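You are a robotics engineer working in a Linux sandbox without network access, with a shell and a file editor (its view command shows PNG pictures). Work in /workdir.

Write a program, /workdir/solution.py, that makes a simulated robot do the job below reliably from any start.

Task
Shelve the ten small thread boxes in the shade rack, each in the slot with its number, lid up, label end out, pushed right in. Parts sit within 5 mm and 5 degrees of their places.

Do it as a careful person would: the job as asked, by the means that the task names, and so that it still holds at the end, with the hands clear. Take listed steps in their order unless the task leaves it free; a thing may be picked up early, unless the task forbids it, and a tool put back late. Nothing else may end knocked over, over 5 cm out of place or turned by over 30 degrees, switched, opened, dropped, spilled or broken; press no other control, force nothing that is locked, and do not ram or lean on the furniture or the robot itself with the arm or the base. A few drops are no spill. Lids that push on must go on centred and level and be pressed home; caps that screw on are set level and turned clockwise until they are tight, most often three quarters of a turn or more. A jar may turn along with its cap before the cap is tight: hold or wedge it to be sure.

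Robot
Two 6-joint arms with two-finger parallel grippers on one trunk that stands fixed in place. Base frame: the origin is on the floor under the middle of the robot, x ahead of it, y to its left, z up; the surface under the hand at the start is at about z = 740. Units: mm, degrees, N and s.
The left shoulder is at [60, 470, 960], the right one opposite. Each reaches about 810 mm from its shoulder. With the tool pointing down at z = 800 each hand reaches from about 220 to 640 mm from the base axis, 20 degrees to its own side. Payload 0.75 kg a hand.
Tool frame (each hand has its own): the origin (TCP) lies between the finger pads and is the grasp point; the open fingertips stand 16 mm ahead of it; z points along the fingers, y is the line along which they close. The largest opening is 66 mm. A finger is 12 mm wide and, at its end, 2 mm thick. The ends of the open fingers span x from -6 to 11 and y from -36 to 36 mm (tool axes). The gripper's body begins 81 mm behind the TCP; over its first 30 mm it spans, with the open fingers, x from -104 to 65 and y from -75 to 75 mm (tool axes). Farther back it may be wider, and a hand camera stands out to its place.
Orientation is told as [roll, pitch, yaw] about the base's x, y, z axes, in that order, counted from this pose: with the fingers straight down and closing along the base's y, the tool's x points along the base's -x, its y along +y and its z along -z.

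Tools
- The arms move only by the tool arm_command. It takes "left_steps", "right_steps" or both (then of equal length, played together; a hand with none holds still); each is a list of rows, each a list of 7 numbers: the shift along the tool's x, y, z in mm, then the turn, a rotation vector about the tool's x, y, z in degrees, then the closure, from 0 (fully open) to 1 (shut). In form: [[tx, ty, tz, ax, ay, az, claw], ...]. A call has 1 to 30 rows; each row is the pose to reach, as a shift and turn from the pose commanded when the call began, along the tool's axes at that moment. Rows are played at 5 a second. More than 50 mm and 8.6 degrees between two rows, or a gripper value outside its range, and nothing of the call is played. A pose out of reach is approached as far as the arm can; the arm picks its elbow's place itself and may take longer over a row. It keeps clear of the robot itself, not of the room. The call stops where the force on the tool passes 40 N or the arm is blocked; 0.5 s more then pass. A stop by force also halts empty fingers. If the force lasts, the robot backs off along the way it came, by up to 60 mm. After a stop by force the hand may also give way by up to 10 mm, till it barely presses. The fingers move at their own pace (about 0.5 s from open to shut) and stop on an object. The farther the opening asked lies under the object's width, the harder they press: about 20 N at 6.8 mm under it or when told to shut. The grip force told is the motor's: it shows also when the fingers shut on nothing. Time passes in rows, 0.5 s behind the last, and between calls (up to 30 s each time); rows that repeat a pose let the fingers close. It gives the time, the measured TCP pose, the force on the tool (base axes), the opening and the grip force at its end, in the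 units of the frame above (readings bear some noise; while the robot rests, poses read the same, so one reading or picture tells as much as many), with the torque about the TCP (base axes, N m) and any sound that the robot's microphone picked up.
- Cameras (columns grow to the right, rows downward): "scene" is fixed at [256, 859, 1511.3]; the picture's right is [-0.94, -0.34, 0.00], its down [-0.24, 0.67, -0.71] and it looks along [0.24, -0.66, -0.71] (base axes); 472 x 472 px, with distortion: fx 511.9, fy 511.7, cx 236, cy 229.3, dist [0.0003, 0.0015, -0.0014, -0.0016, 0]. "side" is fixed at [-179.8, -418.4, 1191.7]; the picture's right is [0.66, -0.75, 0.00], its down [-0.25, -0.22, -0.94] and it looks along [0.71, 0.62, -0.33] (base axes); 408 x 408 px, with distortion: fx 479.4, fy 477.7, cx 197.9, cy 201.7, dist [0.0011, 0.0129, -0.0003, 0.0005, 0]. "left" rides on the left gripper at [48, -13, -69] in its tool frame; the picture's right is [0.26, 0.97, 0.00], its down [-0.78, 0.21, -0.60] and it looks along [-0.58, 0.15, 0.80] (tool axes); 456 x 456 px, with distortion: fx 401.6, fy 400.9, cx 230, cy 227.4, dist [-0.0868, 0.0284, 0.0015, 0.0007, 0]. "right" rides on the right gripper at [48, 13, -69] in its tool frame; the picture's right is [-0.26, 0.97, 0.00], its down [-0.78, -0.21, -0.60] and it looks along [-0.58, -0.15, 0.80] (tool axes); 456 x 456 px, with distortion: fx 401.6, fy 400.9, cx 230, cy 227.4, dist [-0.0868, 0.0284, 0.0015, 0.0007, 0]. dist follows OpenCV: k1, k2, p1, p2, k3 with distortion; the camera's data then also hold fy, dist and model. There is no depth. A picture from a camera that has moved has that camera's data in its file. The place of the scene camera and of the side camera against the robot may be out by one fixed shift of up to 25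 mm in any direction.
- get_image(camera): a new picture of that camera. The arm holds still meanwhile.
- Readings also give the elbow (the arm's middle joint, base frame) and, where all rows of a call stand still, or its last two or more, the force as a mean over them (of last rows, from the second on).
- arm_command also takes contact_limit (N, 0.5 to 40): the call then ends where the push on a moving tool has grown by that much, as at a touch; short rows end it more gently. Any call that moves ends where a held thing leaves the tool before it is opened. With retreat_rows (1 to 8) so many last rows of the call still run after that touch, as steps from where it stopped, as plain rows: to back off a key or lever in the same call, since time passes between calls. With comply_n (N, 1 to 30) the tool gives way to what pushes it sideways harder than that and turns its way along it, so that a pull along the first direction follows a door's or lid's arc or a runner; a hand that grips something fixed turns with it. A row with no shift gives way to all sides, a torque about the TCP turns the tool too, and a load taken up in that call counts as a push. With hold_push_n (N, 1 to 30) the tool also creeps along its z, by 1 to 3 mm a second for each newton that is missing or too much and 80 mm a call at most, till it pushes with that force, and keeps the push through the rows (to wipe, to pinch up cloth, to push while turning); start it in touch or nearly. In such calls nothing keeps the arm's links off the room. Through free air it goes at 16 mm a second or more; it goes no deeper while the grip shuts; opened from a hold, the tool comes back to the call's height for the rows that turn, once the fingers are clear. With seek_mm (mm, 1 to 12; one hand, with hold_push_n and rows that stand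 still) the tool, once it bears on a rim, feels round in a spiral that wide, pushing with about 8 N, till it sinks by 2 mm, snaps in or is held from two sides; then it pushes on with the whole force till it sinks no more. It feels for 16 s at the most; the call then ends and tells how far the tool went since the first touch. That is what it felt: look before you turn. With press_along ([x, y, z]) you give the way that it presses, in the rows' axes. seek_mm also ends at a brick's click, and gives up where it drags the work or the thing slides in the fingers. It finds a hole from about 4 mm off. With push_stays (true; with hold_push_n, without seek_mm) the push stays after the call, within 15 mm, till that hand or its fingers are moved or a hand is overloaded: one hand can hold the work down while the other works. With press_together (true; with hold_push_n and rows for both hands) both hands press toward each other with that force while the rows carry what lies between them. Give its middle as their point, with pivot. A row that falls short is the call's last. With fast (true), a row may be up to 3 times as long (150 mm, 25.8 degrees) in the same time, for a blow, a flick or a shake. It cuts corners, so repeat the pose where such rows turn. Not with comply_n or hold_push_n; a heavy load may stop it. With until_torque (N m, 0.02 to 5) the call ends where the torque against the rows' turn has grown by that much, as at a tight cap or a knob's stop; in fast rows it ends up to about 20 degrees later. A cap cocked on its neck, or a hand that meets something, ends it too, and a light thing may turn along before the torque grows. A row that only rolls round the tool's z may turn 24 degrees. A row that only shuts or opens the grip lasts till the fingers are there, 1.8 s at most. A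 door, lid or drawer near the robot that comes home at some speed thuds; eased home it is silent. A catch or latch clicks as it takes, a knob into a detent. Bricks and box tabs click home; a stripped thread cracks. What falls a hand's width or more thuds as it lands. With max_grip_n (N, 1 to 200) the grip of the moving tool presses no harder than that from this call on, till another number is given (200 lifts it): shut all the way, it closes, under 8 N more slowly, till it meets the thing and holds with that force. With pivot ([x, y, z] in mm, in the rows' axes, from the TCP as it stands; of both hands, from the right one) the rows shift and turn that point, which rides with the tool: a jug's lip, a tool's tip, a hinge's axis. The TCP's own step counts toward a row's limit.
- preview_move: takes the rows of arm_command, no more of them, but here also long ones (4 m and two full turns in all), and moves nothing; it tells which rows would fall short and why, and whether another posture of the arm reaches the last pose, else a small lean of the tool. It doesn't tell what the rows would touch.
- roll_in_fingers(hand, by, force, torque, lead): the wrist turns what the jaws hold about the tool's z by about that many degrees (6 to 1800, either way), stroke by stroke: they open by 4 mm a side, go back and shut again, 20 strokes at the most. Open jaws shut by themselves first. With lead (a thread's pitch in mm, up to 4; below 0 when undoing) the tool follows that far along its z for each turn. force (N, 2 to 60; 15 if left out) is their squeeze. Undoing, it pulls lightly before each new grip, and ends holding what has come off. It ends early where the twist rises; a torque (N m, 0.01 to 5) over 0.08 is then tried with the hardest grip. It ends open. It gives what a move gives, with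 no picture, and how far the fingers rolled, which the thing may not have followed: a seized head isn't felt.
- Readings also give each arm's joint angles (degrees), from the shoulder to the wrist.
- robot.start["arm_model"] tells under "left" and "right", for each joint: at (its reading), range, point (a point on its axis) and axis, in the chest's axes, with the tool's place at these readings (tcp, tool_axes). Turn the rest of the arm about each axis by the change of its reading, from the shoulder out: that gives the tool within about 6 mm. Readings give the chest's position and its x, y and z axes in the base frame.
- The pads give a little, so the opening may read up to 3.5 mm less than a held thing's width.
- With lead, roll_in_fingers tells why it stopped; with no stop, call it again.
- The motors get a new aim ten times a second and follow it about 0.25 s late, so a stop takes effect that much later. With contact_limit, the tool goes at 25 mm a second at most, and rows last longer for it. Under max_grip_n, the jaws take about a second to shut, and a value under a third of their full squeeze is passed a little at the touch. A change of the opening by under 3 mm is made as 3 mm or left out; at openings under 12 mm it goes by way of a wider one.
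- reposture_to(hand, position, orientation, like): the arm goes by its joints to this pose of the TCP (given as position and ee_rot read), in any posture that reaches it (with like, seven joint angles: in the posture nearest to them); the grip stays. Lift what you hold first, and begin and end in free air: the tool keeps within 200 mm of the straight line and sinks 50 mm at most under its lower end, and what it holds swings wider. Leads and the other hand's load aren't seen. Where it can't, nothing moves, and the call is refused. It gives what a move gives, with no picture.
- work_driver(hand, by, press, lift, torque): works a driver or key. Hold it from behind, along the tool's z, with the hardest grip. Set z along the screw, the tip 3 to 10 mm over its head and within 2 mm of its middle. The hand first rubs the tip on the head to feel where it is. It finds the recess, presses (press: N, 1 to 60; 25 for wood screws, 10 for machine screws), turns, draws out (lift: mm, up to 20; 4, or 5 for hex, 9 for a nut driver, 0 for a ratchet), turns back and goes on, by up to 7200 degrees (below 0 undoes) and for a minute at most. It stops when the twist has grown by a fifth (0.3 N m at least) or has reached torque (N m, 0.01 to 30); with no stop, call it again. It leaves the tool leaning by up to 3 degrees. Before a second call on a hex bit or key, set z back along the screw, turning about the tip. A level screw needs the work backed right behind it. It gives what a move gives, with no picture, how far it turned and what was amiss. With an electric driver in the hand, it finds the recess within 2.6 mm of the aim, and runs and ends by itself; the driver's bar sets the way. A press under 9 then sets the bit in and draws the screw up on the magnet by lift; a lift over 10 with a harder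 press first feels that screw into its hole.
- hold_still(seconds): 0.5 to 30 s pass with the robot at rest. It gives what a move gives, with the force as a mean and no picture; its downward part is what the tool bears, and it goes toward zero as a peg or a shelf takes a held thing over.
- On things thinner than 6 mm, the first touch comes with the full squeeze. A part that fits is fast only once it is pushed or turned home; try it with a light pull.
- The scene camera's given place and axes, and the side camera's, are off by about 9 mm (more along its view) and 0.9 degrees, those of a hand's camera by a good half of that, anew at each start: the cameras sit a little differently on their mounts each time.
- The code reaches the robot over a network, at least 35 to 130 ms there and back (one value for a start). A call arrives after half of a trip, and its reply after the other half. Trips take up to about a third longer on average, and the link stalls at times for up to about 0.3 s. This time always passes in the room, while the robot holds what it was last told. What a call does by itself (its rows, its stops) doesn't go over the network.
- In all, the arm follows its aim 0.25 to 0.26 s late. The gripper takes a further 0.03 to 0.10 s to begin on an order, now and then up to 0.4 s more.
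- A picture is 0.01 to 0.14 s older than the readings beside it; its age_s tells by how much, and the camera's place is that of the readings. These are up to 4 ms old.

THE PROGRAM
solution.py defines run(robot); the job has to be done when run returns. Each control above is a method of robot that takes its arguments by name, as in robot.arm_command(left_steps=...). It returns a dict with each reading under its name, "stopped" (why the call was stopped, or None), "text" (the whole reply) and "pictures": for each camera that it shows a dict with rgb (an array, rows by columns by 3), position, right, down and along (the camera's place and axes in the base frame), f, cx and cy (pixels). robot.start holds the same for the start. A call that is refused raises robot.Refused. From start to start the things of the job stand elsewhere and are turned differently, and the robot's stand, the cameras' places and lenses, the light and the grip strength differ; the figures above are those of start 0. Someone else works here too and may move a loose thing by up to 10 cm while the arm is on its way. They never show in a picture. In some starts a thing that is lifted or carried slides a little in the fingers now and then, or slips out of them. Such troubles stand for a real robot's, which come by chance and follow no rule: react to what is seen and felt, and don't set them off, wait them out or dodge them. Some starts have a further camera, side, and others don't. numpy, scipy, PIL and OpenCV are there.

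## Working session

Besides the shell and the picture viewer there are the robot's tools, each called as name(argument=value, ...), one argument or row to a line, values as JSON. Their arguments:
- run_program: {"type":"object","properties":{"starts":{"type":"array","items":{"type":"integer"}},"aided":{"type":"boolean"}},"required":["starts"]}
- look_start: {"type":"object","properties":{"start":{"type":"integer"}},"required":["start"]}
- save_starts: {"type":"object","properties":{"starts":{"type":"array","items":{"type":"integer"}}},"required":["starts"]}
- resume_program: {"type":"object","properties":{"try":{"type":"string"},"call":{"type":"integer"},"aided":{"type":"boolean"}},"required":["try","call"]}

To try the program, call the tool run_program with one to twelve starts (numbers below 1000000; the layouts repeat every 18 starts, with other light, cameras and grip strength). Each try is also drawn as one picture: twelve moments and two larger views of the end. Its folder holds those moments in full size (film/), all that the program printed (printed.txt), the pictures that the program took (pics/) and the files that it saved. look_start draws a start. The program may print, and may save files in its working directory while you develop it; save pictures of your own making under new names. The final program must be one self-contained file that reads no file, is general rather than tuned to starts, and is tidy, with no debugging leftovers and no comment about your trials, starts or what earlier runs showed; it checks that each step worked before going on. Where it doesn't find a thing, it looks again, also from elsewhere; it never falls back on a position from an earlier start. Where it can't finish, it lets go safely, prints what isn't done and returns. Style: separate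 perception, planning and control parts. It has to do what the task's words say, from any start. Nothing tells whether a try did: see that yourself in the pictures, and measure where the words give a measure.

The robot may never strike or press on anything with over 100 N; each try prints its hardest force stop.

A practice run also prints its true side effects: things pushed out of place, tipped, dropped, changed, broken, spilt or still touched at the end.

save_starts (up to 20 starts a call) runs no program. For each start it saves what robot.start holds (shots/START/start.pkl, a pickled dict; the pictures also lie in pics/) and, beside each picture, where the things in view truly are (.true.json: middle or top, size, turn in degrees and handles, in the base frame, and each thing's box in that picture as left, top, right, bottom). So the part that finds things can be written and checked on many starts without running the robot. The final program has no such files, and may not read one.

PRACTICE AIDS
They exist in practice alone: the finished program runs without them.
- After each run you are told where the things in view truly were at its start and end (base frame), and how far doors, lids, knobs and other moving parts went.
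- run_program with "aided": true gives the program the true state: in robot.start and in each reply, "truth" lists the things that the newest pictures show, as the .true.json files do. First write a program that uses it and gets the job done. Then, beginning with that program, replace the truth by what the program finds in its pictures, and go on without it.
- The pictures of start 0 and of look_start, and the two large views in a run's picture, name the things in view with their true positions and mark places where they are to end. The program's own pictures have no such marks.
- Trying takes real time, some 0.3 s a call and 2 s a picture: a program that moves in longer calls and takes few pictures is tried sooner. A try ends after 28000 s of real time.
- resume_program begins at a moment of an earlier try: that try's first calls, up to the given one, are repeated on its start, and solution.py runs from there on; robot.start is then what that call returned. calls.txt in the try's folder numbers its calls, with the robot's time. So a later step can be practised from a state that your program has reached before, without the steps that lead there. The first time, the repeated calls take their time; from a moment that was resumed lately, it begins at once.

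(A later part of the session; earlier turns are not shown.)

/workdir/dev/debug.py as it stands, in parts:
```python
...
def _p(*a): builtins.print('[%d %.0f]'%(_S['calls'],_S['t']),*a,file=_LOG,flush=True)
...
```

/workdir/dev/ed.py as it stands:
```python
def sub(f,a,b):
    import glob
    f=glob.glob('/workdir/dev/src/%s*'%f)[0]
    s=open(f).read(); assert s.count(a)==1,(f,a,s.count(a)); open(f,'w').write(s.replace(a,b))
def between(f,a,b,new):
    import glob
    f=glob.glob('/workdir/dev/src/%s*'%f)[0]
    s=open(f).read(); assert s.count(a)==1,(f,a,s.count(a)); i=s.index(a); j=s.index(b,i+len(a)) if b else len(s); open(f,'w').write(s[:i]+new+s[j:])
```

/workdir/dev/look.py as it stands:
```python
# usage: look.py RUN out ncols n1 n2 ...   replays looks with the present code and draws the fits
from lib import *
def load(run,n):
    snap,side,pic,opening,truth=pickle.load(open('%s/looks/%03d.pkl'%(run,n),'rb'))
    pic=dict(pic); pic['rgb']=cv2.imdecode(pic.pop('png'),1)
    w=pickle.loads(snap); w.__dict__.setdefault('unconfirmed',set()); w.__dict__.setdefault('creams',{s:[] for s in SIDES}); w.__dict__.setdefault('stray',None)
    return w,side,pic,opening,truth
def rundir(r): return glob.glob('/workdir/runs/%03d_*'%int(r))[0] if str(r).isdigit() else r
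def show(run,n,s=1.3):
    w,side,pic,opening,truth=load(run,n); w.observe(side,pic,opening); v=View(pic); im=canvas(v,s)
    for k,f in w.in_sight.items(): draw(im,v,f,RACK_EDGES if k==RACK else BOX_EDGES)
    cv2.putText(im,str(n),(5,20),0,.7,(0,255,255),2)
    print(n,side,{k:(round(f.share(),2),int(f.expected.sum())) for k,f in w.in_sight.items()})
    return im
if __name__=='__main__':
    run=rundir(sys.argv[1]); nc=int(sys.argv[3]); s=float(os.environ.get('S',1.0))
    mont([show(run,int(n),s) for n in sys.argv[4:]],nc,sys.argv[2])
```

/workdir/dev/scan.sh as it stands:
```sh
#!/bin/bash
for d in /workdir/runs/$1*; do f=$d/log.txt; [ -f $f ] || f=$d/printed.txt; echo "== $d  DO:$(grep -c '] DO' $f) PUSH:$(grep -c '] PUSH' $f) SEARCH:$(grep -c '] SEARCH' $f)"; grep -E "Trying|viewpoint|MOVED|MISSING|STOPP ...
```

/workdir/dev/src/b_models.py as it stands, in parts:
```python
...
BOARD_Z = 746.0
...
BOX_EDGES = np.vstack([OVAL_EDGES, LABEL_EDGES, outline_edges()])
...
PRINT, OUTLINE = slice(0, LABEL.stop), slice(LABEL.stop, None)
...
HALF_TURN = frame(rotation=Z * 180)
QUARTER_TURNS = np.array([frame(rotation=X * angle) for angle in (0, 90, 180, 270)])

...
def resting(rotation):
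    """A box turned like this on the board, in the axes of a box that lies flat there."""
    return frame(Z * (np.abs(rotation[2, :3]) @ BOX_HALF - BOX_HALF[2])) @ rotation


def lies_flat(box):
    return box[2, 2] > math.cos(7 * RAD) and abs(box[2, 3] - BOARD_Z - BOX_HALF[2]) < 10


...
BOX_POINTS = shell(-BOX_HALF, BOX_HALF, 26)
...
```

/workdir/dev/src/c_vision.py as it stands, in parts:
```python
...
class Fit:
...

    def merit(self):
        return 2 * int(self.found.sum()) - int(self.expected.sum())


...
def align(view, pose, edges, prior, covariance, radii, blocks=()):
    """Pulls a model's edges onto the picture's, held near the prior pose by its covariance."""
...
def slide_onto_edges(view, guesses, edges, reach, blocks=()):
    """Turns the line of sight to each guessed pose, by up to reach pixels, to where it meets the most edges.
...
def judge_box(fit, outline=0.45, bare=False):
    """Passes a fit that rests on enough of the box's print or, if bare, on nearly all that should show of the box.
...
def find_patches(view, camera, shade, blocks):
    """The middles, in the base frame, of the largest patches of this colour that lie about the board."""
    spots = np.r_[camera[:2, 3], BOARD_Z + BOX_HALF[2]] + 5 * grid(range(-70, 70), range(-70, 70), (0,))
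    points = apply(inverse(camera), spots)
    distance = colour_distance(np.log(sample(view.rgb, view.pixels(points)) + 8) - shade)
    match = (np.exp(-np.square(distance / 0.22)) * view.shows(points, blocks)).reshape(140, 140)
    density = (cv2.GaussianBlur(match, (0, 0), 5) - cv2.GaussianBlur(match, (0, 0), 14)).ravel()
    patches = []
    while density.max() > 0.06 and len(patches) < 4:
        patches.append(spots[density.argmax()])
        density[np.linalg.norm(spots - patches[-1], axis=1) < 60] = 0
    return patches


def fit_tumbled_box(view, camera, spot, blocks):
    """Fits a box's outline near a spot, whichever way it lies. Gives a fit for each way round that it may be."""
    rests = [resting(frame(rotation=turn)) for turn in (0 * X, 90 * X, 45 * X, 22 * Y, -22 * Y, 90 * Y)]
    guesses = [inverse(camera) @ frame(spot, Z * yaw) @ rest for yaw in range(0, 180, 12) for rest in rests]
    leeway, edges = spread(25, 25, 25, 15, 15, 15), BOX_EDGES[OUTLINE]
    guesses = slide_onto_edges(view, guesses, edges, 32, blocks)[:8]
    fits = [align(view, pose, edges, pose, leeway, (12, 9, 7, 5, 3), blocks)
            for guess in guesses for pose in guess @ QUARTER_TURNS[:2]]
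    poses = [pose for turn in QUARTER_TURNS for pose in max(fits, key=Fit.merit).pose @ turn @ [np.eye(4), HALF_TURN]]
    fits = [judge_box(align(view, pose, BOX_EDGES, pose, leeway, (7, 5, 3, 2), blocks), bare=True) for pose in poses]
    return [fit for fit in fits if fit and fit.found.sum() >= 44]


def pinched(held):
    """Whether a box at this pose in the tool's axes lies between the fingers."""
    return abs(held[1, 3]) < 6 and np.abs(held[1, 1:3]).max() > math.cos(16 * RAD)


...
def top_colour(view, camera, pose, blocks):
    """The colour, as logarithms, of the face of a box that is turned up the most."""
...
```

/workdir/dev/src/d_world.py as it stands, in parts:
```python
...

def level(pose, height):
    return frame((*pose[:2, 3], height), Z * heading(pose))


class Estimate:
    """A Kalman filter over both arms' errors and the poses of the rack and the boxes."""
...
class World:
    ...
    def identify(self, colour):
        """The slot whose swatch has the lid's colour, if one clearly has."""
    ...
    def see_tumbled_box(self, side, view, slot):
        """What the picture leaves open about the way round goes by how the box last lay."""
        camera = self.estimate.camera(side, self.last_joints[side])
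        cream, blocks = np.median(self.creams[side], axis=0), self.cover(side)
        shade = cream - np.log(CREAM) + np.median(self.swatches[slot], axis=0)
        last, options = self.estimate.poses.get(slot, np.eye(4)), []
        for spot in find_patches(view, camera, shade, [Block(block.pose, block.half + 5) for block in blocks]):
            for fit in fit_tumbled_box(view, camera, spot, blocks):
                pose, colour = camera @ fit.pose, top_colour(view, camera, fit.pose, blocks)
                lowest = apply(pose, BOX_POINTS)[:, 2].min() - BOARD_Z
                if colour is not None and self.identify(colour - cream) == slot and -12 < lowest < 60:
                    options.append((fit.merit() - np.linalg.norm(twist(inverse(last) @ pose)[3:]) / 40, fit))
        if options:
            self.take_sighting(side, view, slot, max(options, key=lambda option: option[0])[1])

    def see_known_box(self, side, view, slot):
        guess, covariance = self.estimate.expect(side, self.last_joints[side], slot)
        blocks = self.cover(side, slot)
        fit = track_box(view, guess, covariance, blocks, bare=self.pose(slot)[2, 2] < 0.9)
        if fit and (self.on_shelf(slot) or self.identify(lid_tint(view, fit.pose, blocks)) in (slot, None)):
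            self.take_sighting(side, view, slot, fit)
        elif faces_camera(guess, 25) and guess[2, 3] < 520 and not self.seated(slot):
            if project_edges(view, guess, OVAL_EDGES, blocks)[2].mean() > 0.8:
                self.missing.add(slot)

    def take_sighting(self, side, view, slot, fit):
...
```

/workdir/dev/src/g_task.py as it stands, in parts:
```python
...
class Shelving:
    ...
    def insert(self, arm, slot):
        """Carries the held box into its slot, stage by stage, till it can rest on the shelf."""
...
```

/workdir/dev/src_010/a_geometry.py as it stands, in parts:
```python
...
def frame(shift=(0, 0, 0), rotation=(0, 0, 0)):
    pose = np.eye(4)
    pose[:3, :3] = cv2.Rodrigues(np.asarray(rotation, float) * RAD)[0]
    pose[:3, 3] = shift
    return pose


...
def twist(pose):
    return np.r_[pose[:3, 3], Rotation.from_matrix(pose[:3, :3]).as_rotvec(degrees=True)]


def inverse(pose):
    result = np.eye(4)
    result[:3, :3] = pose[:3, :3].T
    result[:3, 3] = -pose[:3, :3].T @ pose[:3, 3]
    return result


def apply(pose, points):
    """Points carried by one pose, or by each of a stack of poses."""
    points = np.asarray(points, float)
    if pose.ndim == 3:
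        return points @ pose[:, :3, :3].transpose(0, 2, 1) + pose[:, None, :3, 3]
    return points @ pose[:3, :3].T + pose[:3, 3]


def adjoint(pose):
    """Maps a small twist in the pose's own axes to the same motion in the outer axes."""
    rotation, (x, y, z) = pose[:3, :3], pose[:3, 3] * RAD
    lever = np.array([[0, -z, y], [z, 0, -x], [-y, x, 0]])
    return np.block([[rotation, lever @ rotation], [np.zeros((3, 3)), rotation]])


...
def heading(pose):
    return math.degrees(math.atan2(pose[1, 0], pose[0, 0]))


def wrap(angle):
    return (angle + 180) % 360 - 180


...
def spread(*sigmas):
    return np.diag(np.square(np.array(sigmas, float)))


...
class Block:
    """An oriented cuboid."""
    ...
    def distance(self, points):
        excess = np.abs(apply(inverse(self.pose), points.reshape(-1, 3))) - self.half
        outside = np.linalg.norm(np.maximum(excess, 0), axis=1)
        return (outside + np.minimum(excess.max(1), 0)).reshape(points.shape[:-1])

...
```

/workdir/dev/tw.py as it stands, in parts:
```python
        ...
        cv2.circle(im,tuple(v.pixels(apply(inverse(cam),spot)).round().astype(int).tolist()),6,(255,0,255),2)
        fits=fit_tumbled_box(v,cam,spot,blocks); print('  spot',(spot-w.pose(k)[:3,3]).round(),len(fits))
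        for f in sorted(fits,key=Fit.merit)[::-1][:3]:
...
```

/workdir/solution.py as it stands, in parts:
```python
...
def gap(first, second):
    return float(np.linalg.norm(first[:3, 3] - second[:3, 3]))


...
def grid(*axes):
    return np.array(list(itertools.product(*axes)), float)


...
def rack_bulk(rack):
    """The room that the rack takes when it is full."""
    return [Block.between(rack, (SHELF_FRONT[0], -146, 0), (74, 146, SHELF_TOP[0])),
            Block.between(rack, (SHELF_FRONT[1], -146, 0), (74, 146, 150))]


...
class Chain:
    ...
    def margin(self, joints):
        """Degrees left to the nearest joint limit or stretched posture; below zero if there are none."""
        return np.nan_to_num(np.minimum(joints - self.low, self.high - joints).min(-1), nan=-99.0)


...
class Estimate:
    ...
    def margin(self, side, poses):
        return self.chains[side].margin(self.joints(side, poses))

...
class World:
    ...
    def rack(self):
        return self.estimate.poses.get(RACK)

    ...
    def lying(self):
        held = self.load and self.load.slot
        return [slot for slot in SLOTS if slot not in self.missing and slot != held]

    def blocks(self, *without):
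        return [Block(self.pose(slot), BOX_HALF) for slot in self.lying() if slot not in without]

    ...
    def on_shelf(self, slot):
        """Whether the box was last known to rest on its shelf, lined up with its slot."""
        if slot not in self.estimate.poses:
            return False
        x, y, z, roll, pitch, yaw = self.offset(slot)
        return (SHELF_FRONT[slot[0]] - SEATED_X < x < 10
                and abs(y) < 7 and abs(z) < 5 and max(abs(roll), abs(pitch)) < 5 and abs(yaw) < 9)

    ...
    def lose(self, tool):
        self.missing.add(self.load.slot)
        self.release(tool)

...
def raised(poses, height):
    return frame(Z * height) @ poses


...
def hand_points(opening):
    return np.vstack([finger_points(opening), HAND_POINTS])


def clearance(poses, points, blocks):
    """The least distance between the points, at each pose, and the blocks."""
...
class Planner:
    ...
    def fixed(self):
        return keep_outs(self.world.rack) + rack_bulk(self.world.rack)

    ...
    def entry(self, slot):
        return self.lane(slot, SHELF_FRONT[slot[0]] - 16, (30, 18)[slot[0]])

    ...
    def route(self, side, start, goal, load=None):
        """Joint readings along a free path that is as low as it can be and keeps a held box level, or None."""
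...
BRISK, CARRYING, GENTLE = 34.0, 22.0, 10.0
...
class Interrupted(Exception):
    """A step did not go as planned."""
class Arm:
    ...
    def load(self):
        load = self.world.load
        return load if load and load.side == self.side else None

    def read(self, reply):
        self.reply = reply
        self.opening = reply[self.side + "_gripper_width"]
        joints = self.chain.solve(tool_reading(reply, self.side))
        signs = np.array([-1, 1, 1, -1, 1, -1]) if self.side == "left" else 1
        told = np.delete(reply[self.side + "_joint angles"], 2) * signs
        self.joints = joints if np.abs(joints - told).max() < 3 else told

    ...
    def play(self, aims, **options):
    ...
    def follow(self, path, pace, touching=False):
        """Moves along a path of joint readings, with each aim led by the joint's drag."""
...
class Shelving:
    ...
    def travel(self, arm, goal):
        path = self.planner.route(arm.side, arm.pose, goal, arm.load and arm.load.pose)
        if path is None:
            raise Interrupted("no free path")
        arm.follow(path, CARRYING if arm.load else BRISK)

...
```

View /workdir/v/a.png

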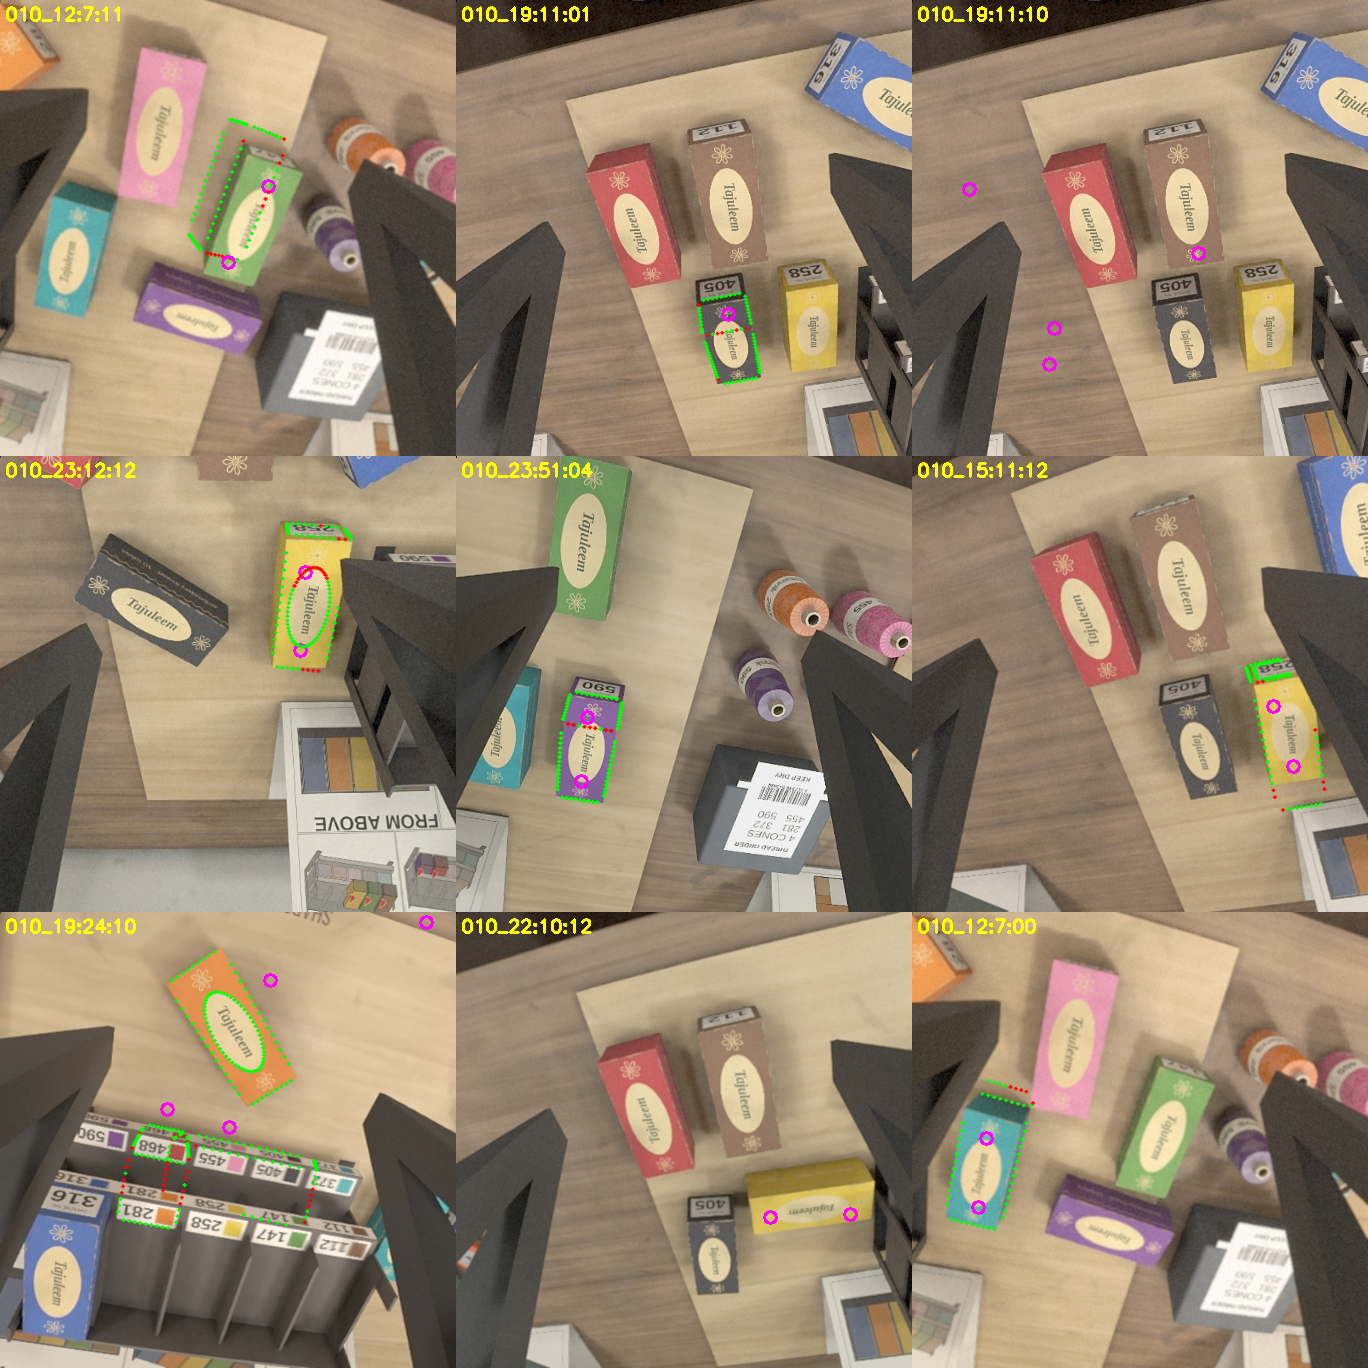

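```bash
cd /workdir/dev; cat > /tmp/e1.py <<'EOF'
import sys; sys.path.insert(0,'/workdir/dev')
from ed import *
between('c','def fit_tumbled_box(','def pinched(','''def fit_tumbled_box(view, camera, spot, rest, blocks):
    """Fits a box that rests about like this near a spot. Gives a fit for each way round that it may be."""
    lean, mapping = 1.0 if np.abs(rest[2, :3]).max() > 0.99 else 10.0, adjoint(inverse(rest))
    leeway = mapping @ spread(25, 25, 2 + lean, lean, lean, 15) @ mapping.T
    guesses = [inverse(camera) @ frame(spot, Z * yaw) @ rest for yaw in range(0, 180, 10)]
    fits = []
    for guess in slide_onto_edges(view, guesses, BOX_EDGES[OUTLINE], 36, blocks)[:3]:
        guess = inverse(camera) @ level(camera @ guess @ inverse(rest), spot[2]) @ rest
        fits.append((align(view, guess, BOX_EDGES[OUTLINE], guess, leeway, (12, 9, 7, 5, 3), blocks), guess))
    best, guess = max(fits, key=lambda pair: pair[0].merit())
    fits = [align(view, best.pose @ turn, BOX_EDGES, guess @ turn, adjoint(turn) @ leeway @ adjoint(turn).T,
                  (5, 3, 2), blocks) for turn in HALF_TURNS]
    return [fit for fit in fits if judge_box(fit, 0.8, bare=True) and fit.found.sum() >= 44]


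''')
sub('c','''cv2.GaussianBlur(match, (0, 0), 5) - cv2.GaussianBlur(match, (0, 0), 14)''','''cv2.GaussianBlur(match, (0, 0), 8) - cv2.GaussianBlur(match, (0, 0), 16)''')
sub('c','density.max() > 0.06 and len(patches) < 4','density.max() > 0.04 and len(patches) < 4')
sub('c','''axis=1) < 60] = 0''','''axis=1) < 50] = 0''')
sub('d','''def level(pose, height):
    return frame((*pose[:2, 3], height), Z * heading(pose))


''','')
sub('a','''def wrap(angle):''','''def level(pose, height):
    return frame((*pose[:2, 3], height), Z * heading(pose))


def wrap(angle):''')
sub('b','''QUARTER_TURNS = np''','''HALF_TURNS = [frame(rotation=180 * axis) for axis in (0 * X, X, Y, Z)]
QUARTER_TURNS = np''')
sub('b','''def lies_flat(box):''','''# The ways in which a fallen box may come to rest: flat, leaning on something, or on an end.
RESTS = [resting(frame(rotation=lean) @ turn) for lean in (0 * X, 45 * X, 22 * Y, -22 * Y) for turn in QUARTER_TURNS[:2]]
RESTS.append(resting(frame(rotation=90 * Y)))


def lies_flat(box):''')
between('d','        last, options = self.estimate.poses.get','    def see_known_box(','''        patches = find_patches(view, camera, shade, [Block(block.pose, block.half + 5) for block in blocks])
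        last, options = self.estimate.poses.get(slot, np.eye(4)), []
        for spot, rest in itertools.product(patches, RESTS):
            for fit in fit_tumbled_box(view, camera, spot, rest, blocks):
                pose, colour = camera @ fit.pose, top_colour(view, camera, fit.pose, blocks)
                points = apply(fit.pose, BOX_POINTS)
                lowest = apply(camera, points)[:, 2].min() - BOARD_Z
                room = min(lowest, *[block.distance(points).min() for block in blocks])
                if colour is not None and self.identify(colour - cream) == slot and abs(room) < 6:
                    doubt = 3 * fit.missed() + np.linalg.norm(twist(inverse(last) @ pose)[3:]) / 40
                    options.append((fit.found.sum() - doubt + 12 * (np.abs(pose[2, :3]).max() > 0.99), fit))
        if options:
            self.take_sighting(side, view, slot, max(options, key=lambda option: option[0])[1])

''')
sub('c','''    def merit(self):
        return 2 * int(self.found.sum()) - int(self.expected.sum())''','''    def missed(self):
        return int(self.expected.sum() - self.found.sum())

    def merit(self):
        return int(self.found.sum()) - self.missed()''')
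EOF
python /tmp/e1.py
sed -i 's/fits=fit_tumbled_box(v,cam,spot,blocks);/fits=[f for r in RESTS for f in fit_tumbled_box(v,cam,spot,r,blocks)];/' tw.py
export OMP_NUM_THREADS=1 OPENBLAS_NUM_THREADS=1; time python tum.py 010
```

```text
010_12:7 MISS (1, 1) 192
010_12:8 MISS (1, 1) 110
010_15:11 MISS (1, 2) 131
010_15:14 MISS (0, 1) 94
010_16:10 MISS (1, 0) 169
010_18:47 MISS (0, 0) 81
010_19:11 MISS (1, 0) 169
010_19:11 MISS (1, 2) 169
010_20:9 MISS (1, 2) 129
010_21:11 MISS (1, 0) 169
010_21:11 MISS (1, 4) 117
010_22:10 MISS (0, 3) 147
010_22:10 MISS (1, 0) 169
010_22:11 MISS (1, 2) 134
010_23:16 MISS (0, 0) 114
Counter({'none': 258, 'hit': 78})
real	3m56.500s
user	7m16.351s
sys	0m0.611s
```

```bash
cd /workdir/dev; cat > harness.py <<'EOF'


# ---- practice harness: lets a box fall in awkward ways, to exercise the recovery code
_H=dict(n=0,done=set()); _pick=Shelving.pick; _insert=Shelving.insert
def _drop(self,arm,what):
    _p('HARNESS',what,arm.load.slot,twist(inverse(self.world.rack)@arm.pose@arm.load.pose)); _H['done'].add(what)
    arm.claw=0.0; arm.play([arm.aim]*4); self.world.lose(arm.pose); raise Interrupted('the box slipped out')
def _try(self,arm,boxes,what):
    pts=np.vstack([hand_points(66),apply(arm.load.pose,BOX_POINTS)])
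    for b in boxes:
        g=b@inverse(arm.load.pose)
        if self.world.estimate.margin(arm.side,g)>3 and clearance(g[None],pts,self.planner.fixed()+self.world.blocks())[0]>10:
            path=self.planner.route(arm.side,arm.pose,g,arm.load.pose)
            if path is not None: arm.follow(path,CARRYING); _drop(self,arm,what)
def _hpick(self,arm,job):
    _pick(self,arm,job); _H['n']+=1; w=self.world
    rng=_H.setdefault('rng',np.random.default_rng(int(1000*abs(self.robot.start['left_position'][0]*self.robot.start['right_position'][1]))))
    here=level(w.pose(job.slot),0); st=[w.rack@frame((x,y,0),Z*(heading(here)-heading(w.rack)+d)) for d in (0,30,-30,60,-60) for x,y in grid((-200,-170),range(-240,241,30))]
    st=[s for s in st if clearance(raised(s,21)[None],BOX_POINTS,w.blocks()+rack_bulk(w.rack))[0]>35]; st.sort(key=lambda s:gap(s,here))
    if job.quarter%2 and 'over' not in _H['done'] and 'side' in _H['done'] and rng.random()<0.5:
        _try(self,arm,[raised(s,75)@frame(rotation=X*((-90*job.quarter+180)%360-180)*165/90) for s in st],'over')
    if job.quarter: return
    if _H['n']>=2 and 'side' not in _H['done']:
        a=rng.choice([-1,1])
        _try(self,arm,[raised(s,85)@frame(rotation=X*k*a*rng.uniform(70,85)) for s in st for k in (1,-1)],'side')
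    elif _H['n']>=6 and 'lean' not in _H['done']:
        others=[w.pose(k) for k in w.lying() if not w.on_shelf(k) and lies_flat(w.pose(k))]; others.sort(key=lambda s:gap(s,here))
        offs=[frame((rng.uniform(-30,30),s*rng.uniform(28,45),75),Z*y) for y in rng.permutation([0,180,20,200,90,-90,50,230]) for s in (1,-1)]
        _try(self,arm,[o@f for o in others for f in offs if apply(inverse(w.rack),(o@f)[:3,3])[0]>-240 and abs(apply(inverse(w.rack),(o@f)[:3,3])[1])<330],'lean')
def _hinsert(self,arm,slot):
    if 'entry' not in _H['done'] and _H['n']>=10 and slot[0]==1:
        self.travel(arm,self.planner.entry(slot)@inverse(arm.load.pose)); _drop(self,arm,'entry')
    return _insert(self,arm,slot)
Shelving.pick=_hpick; Shelving.insert=_hinsert
EOF
cat > build.sh <<'EOF'
#!/bin/bash
cd /workdir; cat dev/src/*.py > solution.py
[ "$1" = final ] || cat dev/debug.py >> solution.py
[ "$1" = harness ] && cat dev/harness.py >> solution.py
python -c "import ast;ast.parse(open('solution.py').read())" && wc -l solution.py
EOF
sed -i 's/Trying|viewpoint/HARNESS|Trying|viewpoint/' scan.sh
./build.sh harness; df -h /workdir | tail -1
```

```text
2097 solution.py
/dev/vda        252G  3.7G   78G   5% /
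```

run_program(
  starts=[0,1,2,3],
  aided=true,
)

```text
start 0: the program ran to its end; ended at 520 s after 250 calls; force stops 1, the hardest at 40 N; side effects: shade box blue is still touched; shade box purple is still touched; picture: runs/011_start0/film.png
truly, at the start (base frame, mm): small thread box middle [346.0, -81.0, 767.0], turned -97.0 degrees; small thread box middle [395.0, 539.0, 767.0], turned -89.0 degrees; small thread box middle [550.0, -15.0, 767.0], turned -91.0 degrees; small thread box middle [371.0, 300.0, 767.0], turned -155.0 degrees; small thread box middle [370.0, 69.0, 767.0], turned 14.0 degrees; small thread box middle [550.0, 395.0, 767.0], turned 89.0 degrees; small thread box middle [569.0, -120.0, 767.0], turned -131.0 degrees; small thread box middle [390.0, 457.0, 767.0], turned -90.0 degrees; small thread box middle [395.0, -159.0, 767.0], turned 91.0 degrees; small thread box middle [519.0, 514.0, 767.0], turned -160.0 degrees; shade rack middle [584.0, 190.0, 821.0], turned -90.0 degrees; shade rack board middle [585.0, 190.0, 743.0], turned -90.0 degrees
truly, at the end (base frame, mm): small thread box middle [595.0, 303.0, 867.0], turned -90.0 degrees; small thread box middle [595.0, 247.0, 867.0], turned -90.0 degrees; small thread box middle [559.0, -22.0, 767.0], turned -86.0 degrees; small thread box middle [595.0, 135.0, 867.0], turned -90.0 degrees; small thread box middle [455.0, 42.0, 771.0], turned 41.0 degrees; small thread box middle [550.0, 395.0, 767.0], turned 89.0 degrees; small thread box middle [569.0, -120.0, 767.0], turned -131.0 degrees; small thread box middle [595.0, 189.0, 801.0], turned -90.0 degrees; small thread box middle [395.0, -159.0, 767.0], turned 91.0 degrees; small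 thread box middle [443.0, 71.0, 817.0], turned -89.0 degrees; shade rack board middle [585.0, 190.0, 743.0], turned -90.0 degrees; shade rack middle [584.0, 190.0, 821.0], turned -90.0 degrees; knurled nut middle [555.0, -550.0, 825.0], turned -90.0 degrees; cracked drive wheel middle [555.0, -550.0, 809.0], turned 0.0 degrees; leaflet middle [784.0, 190.0, 879.0], turned -90.0 degrees; new drive wheel middle [535.0, -430.0, 768.0], turned 0.0 degrees
 box.
Trying again: no place to put the box.
Trying again: no place to put the box.
Trying again: no place to put the box.
Trying again: no place to put the box.
Trying again: no place to put the box.
Trying again: no place to put the box.
Trying again: no place to put the box.
Trying again: no place to put the box.
Trying again: no place to put the box.
Trying again: no place to put the box.
Trying again: no place to put the box.
Trying again: no place to put the box.
Trying again: no place to put the box.
Trying again: no place to put the box.
Trying again: no place to put the box.
Trying again: no place to put the box.
Trying again: no place to put the box.
Trying again: no place to put the box.
Trying again: no place to put the box.
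Trying again: no place to put the box.
Trying again: no place to put the box.
Trying again: no place to put the box.
Trying again: no place to put the box.
Trying again: no place to put the box.
Trying again: no place to put the box.
Trying again: no place to put the box.
Trying again: no place to put the box.
Trying again: no place to put the box.
Trying again: no place to put the box.
Trying again: no place to put the box.
Trying again: no place to put the box.
Trying again: no place to put the box.
Trying again: no place to put the box.
Trying again: no place to put the box.
Trying again: no place to put the box.
Trying again: no place to put the box.
Trying again: no place to put the box.
Trying again: no place to put the box.
Trying again: no place to put the box.
Trying again: no place to put the box.
Trying again: no place to put the box.
Trying again: no place to put the box.
Trying again: no place to put the box.
Trying again: no place to put the box.
Trying again: no place to put the box.
Trying again: no place to put the box.
Trying again: no place to put the box.
Trying again: no place to put the box.
Trying again: no place to put the box.
Trying again: no place to put the box.
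Trying again: no place to put the box.
Trying again: no place to put the box.
The left hand could not draw back: stopped in row 7 (left hand): the force on the tool passed its limit at 40 N (the readings are from after the stop); the commanded pose is now the measured one.
Not done: lower shelf, slot 1 from the left.
Not done: lower shelf, slot 2 from the left.
Not done: lower shelf, slot 4 from the left.
Not done: lower shelf, slot 5 from the left.
Not done: upper shelf, slot 3 from the left.
Not done: upper shelf, slot 5 from the left.

start 1: the program ran to its end; ended at 1117 s after 534 calls; force stops 0; side effects: none; picture: runs/011_start1/film.png
truly, at the start (base frame, mm): small thread box middle [390.0, 23.0, 767.0], turned -90.0 degrees; small thread box middle [454.0, 629.0, 767.0], turned -97.0 degrees; small thread box middle [550.0, 85.0, 767.0], turned -91.0 degrees; small thread box middle [338.0, 426.0, 767.0], turned 26.0 degrees; small thread box middle [332.0, 161.0, 767.0], turned -37.0 degrees; small thread box middle [565.0, 505.0, 767.0], turned -93.0 degrees; small thread box middle [550.0, 0.0, 767.0], turned -89.0 degrees; small thread box middle [390.0, 557.0, 767.0], turned -90.0 degrees; small thread box middle [395.0, -59.0, 767.0], turned 91.0 degrees; small thread box middle [561.0, 613.0, 767.0], turned -6.0 degrees; shade rack middle [584.0, 290.0, 821.0], turned -90.0 degrees
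truly, at the end (base frame, mm): small thread box middle [595.0, 403.0, 867.0], turned -90.0 degrees; small thread box middle [595.0, 347.0, 867.0], turned -90.0 degrees; small thread box middle [595.0, 291.0, 867.0], turned -90.0 degrees; small thread box middle [595.0, 235.0, 867.0], turned -90.0 degrees; small thread box middle [595.0, 179.0, 867.0], turned -90.0 degrees; small thread box middle [595.0, 403.0, 801.0], turned -90.0 degrees; small thread box middle [595.0, 347.0, 801.0], turned -90.0 degrees; small thread box middle [595.0, 290.0, 801.0], turned -90.0 degrees; small thread box middle [595.0, 235.0, 801.0], turned -90.0 degrees; small thread box middle [595.0, 178.0, 801.0], turned -90.0 degrees; knurled nut middle [555.0, -450.0, 825.0], turned -90.0 degrees; cracked drive wheel middle [555.0, -450.0, 809.0], turned 0.0 degrees; orange banded cone middle [365.0, 727.0, 787.0], turned 70.0 degrees; bobbin winder middle [555.0, -500.0, 790.0], turned -90.0 degrees; purple banded cone middle [443.0, 727.0, 787.0], turned -150.0 degrees; new drive wheel middle [535.0, -330.0, 768.0], turned 0.0 degrees
Trying again: the box slipped out.
Trying again: the box slipped out.
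Trying again: things are not where they were.
Trying again: things are not where they were.
Trying again: things are not where they were.
Trying again: the box slipped out.

start 2: the program ran to its end; ended at 1038 s after 506 calls; force stops 0; side effects: none; picture: runs/011_start2/film.png
truly, at the start (base frame, mm): small thread box middle [390.0, -77.0, 767.0], turned -90.0 degrees; small thread box middle [343.0, 539.0, 767.0], turned -98.0 degrees; small thread box middle [550.0, -15.0, 767.0], turned -91.0 degrees; small thread box middle [340.0, 322.0, 767.0], turned -83.0 degrees; small thread box middle [341.0, 54.0, 767.0], turned -83.0 degrees; small thread box middle [550.0, 395.0, 767.0], turned 89.0 degrees; small thread box middle [529.0, -121.0, 767.0], turned -43.0 degrees; small thread box middle [359.0, 450.0, 767.0], turned 101.0 degrees; small thread box middle [413.0, -180.0, 767.0], turned -16.0 degrees; small thread box middle [550.0, 480.0, 767.0], turned -89.0 degrees; shade rack middle [584.0, 190.0, 821.0], turned -90.0 degrees; shade rack board middle [585.0, 190.0, 743.0], turned -90.0 degrees
truly, at the end (base frame, mm): small thread box middle [595.0, 303.0, 867.0], turned -90.0 degrees; small thread box middle [595.0, 246.0, 867.0], turned -90.0 degrees; small thread box middle [594.0, 191.0, 867.0], turned -90.0 degrees; small thread box middle [595.0, 135.0, 867.0], turned -90.0 degrees; small thread box middle [595.0, 78.0, 867.0], turned -90.0 degrees; small thread box middle [595.0, 302.0, 801.0], turned -90.0 degrees; small thread box middle [595.0, 247.0, 801.0], turned -90.0 degrees; small thread box middle [595.0, 191.0, 801.0], turned -90.0 degrees; small thread box middle [595.0, 134.0, 801.0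], turned -90.0 degrees; small thread box middle [595.0, 79.0, 801.0], turned -90.0 degrees; orange banded cone middle [365.0, 627.0, 787.0], turned 70.0 degrees; purple banded cone middle [443.0, 627.0, 787.0], turned -150.0 degrees; knurled nut middle [555.0, -550.0, 825.0], turned -90.0 degrees; pink banded cone middle [365.0, 705.0, 787.0], turned 0.0 degrees; cracked drive wheel middle [555.0, -550.0, 809.0], turned 0.0 degrees; new drive wheel middle [535.0, -430.0, 768.0], turned 0.0 degrees
Trying again: the box slipped out.
Trying again: the box slipped out.
Trying again: things are not where they were.
Trying again: the box slipped out.
Trying again: things are not where they were.
Trying again: the box slipped out.
Trying again: the box slid in the fingers.

start 3: the program ran to its end; ended at 913 s after 448 calls; force stops 0; side effects: none; picture: runs/011_start3/film.png
truly, at the start (base frame, mm): small thread box middle [440.0, -27.0, 767.0], turned -90.0 degrees; small thread box middle [445.0, 589.0, 767.0], turned -89.0 degrees; small thread box middle [600.0, 35.0, 767.0], turned -91.0 degrees; small thread box middle [402.0, 350.0, 767.0], turned 175.0 degrees; small thread box middle [402.0, 110.0, 767.0], turned -65.0 degrees; small thread box middle [600.0, 445.0, 767.0], turned 89.0 degrees; small thread box middle [566.0, -71.0, 767.0], turned -159.0 degrees; small thread box middle [392.0, 485.0, 767.0], turned -115.0 degrees; small thread box middle [394.0, -120.0, 767.0], turned 78.0 degrees; small thread box middle [615.0, 533.0, 767.0], turned 84.0 degrees; shade rack middle [634.0, 240.0, 821.0], turned -90.0 degrees; shade rack board middle [635.0, 240.0, 743.0], turned -90.0 degrees
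truly, at the end (base frame, mm): small thread box middle [645.0, 352.0, 867.0], turned -90.0 degrees; small thread box middle [645.0, 297.0, 867.0], turned -90.0 degrees; small thread box middle [645.0, 239.0, 867.0], turned -90.0 degrees; small thread box middle [645.0, 185.0, 867.0], turned -90.0 degrees; small thread box middle [644.0, 128.0, 867.0], turned -90.0 degrees; small thread box middle [645.0, 353.0, 801.0], turned -90.0 degrees; small thread box middle [645.0, 297.0, 801.0], turned -90.0 degrees; small thread box middle [645.0, 239.0, 801.0], turned -90.0 degrees; small thread box middle [645.0, 184.0, 801.0], turned -90.0 degrees; small thread box middle [645.0, 129.0, 801.0], turned -90.0 degrees; orange banded cone middle [415.0, 677.0, 787.0], turned 70.0 degrees; knurled nut middle [605.0, -500.0, 825.0], turned -90.0 degrees; purple banded cone middle [493.0, 677.0, 787.0], turned -150.0 degrees; cracked drive wheel middle [605.0, -500.0, 809.0], turned 0.0 degrees; pink banded cone middle [415.0, 755.0, 787.0], turned 0.0 degrees; new drive wheel middle [585.0, -380.0, 768.0], turned 0.0 degrees
Trying again: the box slipped out.
Trying again: the box slipped out.
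Trying again: the box slipped out.
```

```bash
cd /workdir/dev; N=30 W=200 ./scan.sh 011 | grep -vE "look [0-9] |look 1[01] |TEXT" | uniq -f2; grep -E "\] (DO|SEARCH|HARNESS|PUT)" ../runs/011_start0/log.txt | head -40 | cut -c1-200
```

```text
== /workdir/runs/011_start0  DO:8 PUSH:4 SEARCH:26
[70 141] HARNESS side (1, 4) [-200.9 -92.3 85.5 -67.1 -26.6 38.9]
[71 143] SAY Trying again: the box slipped out.
[211 417] HARNESS lean (0, 4) [-41.6 240.4 95.8 0.3 0.2 49.3]
[212 418] SAY Trying again: the box slipped out.
[214 422] look 73 l MISSING {(0, 0)}
[220 430] look 76 l MOVED 04[ 7. 18.8 -43.1 38.4 9.4 168.7] 
[225 443] look 78 l MOVED 04[ -0.9 2.5 -4.2 0.2 6.8 -175.1] 
[225 443] SAY Trying again: things are not where they were.
[228 452] look 79 l MOVED 04[ 0.7 -3.6 2.6 -11.2 -0.7 -2. ] 
[238 471] DRAW_OUT 
[248 487] SAY Trying again: the box does not go in.
[248 487] PUT_LOAD_ASIDE 
[248 487] SAY Trying again: no place to put the box.
[248 487] PUT_LOAD_ASIDE 
[248 487] SAY Trying again: no place to put the box.
[248 487] PUT_LOAD_ASIDE 
[248 487] SAY Trying again: no place to put the box.
[248 487] PUT_LOAD_ASIDE 
[248 487] SAY Trying again: no place to put the box.
[248 487] PUT_LOAD_ASIDE 
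[248 487] SAY Trying again: no place to put the box.
[248 487] PUT_LOAD_ASIDE 
[248 487] SAY Trying again: no place to put the box.
[248 487] PUT_LOAD_ASIDE 
[248 487] SAY Trying again: no place to put the box.
[248 487] PUT_LOAD_ASIDE 
== /workdir/runs/011_start1  DO:20 PUSH:10 SEARCH:47
[68 146] HARNESS side (1, 3) [-198.9 147.5 83.6 -29.1 -93.6 118.5]
[69 149] SAY Trying again: the box slipped out.
[76 168] look 26 l MOVED 13[-15.3 60.6 -0.1 -13.7 2. -0.7] 
[95 217] look 31 l MOVED 13[ 2. -9.2 -22.7 28.2 0. 1.6] 
[158 339] HARNESS lean (0, 2) [-160.5 308.5 96.9 -0.1 -0. -96.7]
[159 340] SAY Trying again: the box slipped out.
[161 346] look 51 l MISSING {(1, 1)}
[169 365] look 55 l MOVED 02[-33.6 26.7 -75.5 127.2 127.2 -0.1] MISSING {(1, 1)}
[175 382] look 58 l MISSING {(1, 1)}
[175 382] SAY Trying again: things are not where they were.
[183 400] look 62 l MISSING {(1, 1)}
[183 400] SAY Trying again: things are not where they were.
[200 435] look 70 l MISSING {(1, 1)}
[200 435] SAY Trying again: things are not where they were.
[257 572] look 92 l MOVED 02[-333. -93.5 212.9 114. 33.2 -20. ] MISSING {(1, 1)}
[275 603] look 101 l MOVED 11[ -22.5 -445.7 3.1 -49.7 -93. 93.1] 
[291 639] look 106 l MOVED 11[ -1.1 -11.8 -24. -0.2 -43.1 172.8] 
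[360 780] HARNESS entry (1, 3) [-126.1 -55.4 138. 0.2 0.1 -0. ]
[361 783] SAY Trying again: the box slipped out.
[363 786] look 127 l MOVED 13[ -4.6 0.5 -100.5 1.8 -17.8 0.4] 
[463 983] look 158 r MOVED 03[-1.3 -0.6 3.4 -0.3 -0.5 -0. ] 
== /workdir/runs/011_start2  DO:22 PUSH:10 SEARCH:17
[53 100] look 19 l MOVED 14[-0.5 -0.1 3.7 0.3 -0. 0.1] 
[68 134] HARNESS side (1, 3) [-199.8 119.2 83.1 76.7 4.8 5.3]
[69 135] SAY Trying again: the box slipped out.
[75 148] look 26 l MOVED 13[-13.5 -60.9 13.8 13.3 15.8 1.5] 
[84 169] HARNESS over (1, 3) [-200. 89.8 74.2 164. -10.9 -1.3]
[85 170] SAY Trying again: the box slipped out.
[91 182] look 32 l MOVED 13[ -2.5 -34.8 42.4 -73.8 -2.8 2.3] 
[94 196] SAY Trying again: things are not where they were.
[103 217] look 37 l MOVED 13[13.4 0.5 93.1 -0.7 -8. -0.4] 
[122 264] look 42 l MOVED 13[ 1.2 14.9 -26.3 -27.9 -1.1 -4.2] 
[161 346] HARNESS lean (0, 4) [ -15. 236.2 93.7 -0. 0.5 -130.7]
[162 348] SAY Trying again: the box slipped out.
[168 362] look 56 l MOVED 04[ -31.7 -76. -72.1 -169.9 58.9 1.3] 
[170 372] SAY Trying again: things are not where they were.
[176 382] look 60 l MOVED 04[ 1. -2.3 -1.1 -89.2 0. 0.7] 
[191 415] look 65 l MOVED 04[ 1.9 16.2 -26.3 -27.7 -0.3 -0.4] 
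[263 564] HARNESS entry (1, 1) [-125.2 56.7 139.5 0. -0.2 -0. ]
[264 566] SAY Trying again: the box slipped out.
[266 569] look 87 l MOVED 11[ -5.8 0.7 -102.7 2.1 -17.5 0.8] 
[456 930] SAY Trying again: the box slid in the fingers.
== /workdir/runs/011_start3  DO:18 PUSH:10 SEARCH:7
[68 141] HARNESS side (1, 4) [-197.8 -118.7 87.6 -69. -15.4 22. ]
[69 143] SAY Trying again: the box slipped out.
[76 160] look 25 l MOVED 14[ -3.4 64.8 -10.3 -19.9 3.2 -0.7] 
[91 196] look 30 l MOVED 14[ 1.6 -14.7 -26.6 27.8 1.3 -4.2] 
[157 325] HARNESS lean (1, 4) [-234. -315.9 95. 0.4 0.4 -102.2]
[158 327] SAY Trying again: the box slipped out.
[161 338] look 51 r MISSING {(0, 3)}
[163 340] look 52 r MOVED 14[-14.8 7.4 -61.7 7.1 -26.6 5.2] 
[165 342] look 53 r MOVED 14[ 8.2 -5.4 12.5 -7.4 -4.1 -3.2] 
[320 664] HARNESS entry (1, 2) [-125.8 -0.1 140.5 -0.1 -0.1 -0. ]
[321 666] SAY Trying again: the box slipped out.
[323 670] look 101 l MOVED 12[ -5.5 1.9 -106.2 3.1 -16.3 0.3] 
[30 51] DO ('left', (1, 3), '2', array([-34.,   3.,  12.,   0.,   0.]), 0, array([366.1, 301.8, 766.9,   0. ,  -0. , -65.1]), None)
[57 102] DO ('left', (1, 4), '2', array([-34.,   3.,  12.,   0.,   0.]), 0, array([366.4,  70.6, 767.2,  -0. ,  -0.1, 104.5]), None)
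[70 141] HARNESS side (1, 4) [-200.9  -92.3   85.5  -67.1  -26.6   38.9]
[71 143] SEARCH (1, 4)
[75 159] SEARCH (1, 4)
[77 161] SEARCH (1, 4)
[79 166] SEARCH (1, 4)
[81 170] SEARCH (1, 4)
[83 172] SEARCH (1, 4)
[85 176] SEARCH (1, 4)
[87 179] SEARCH (1, 4)
[90 186] SEARCH (1, 4)
[92 188] SEARCH (1, 4)
[95 197] SEARCH (1, 4)
[97 200] SEARCH (1, 4)
[100 206] SEARCH (1, 4)
[102 209] SEARCH (1, 4)
[105 219] SEARCH (1, 4)
[107 225] SEARCH (1, 4)
[109 227] SEARCH (1, 4)
[112 233] SEARCH (1, 4)
[114 238] SEARCH (1, 4)
[117 247] SEARCH (1, 4)
[119 250] SEARCH (1, 4)
[121 256] DO ('left', (0, 2), '2', array([-26.,   3.,   6.,   0.,   0.]), 0, array([384.7, 458.7, 767. ,   0.2,   0.1,   0.1]), None)
[149 304] DO ('left', (1, 0), '4', array([-34.,   3.,  18.,   0.,   0.]), 0, array([341.8, -79.2, 766.9,   0.2,  -0. ,  -6.5]), None)
[175 348] DO ('left', (1, 1), '11', array([-34.,  16.,   6.,   0.,   0.]), 0, array([390.4, 540.6, 766.9,  -0.1,   0. ,   1.5]), None)
[200 391] DO ('left', (0, 4), '22', array([-26.,  16.,   0.,   0.,   0.]), 0, array([514.5, 515.8, 766.8,  -0. ,  -0. , -70.3]), None)
[211 417] HARNESS lean (0, 4) [-41.6 240.4  95.8   0.3   0.2  49.3]
[212 418] SEARCH (0, 4)
[214 422] SEARCH (0, 0)
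[216 423] SEARCH (0, 0)
[218 426] SEARCH (0, 0)
[220 430] SEARCH (0, 0)
[222 434] DO ('left', (0, 4), '4', array([-26.,   3.,   6.,   0.,   0.]), 0, array([ 528.2,  449.4,  798.9,  -26.5,  -20.7, -134.5]), None)
[225 443] DO ('left', (0, 4), '3', array([-26.,   3.,  24.,   0.,   0.]), 0, array([529.7, 446.6, 795.1, -20. ,  20.5,  47.3]), None)
[248 487] PUT_LOAD_ASIDE 
[248 487] PUT_LOAD_ASIDE 
[248 487] PUT_LOAD_ASIDE 
[248 487] PUT_LOAD_ASIDE 
```

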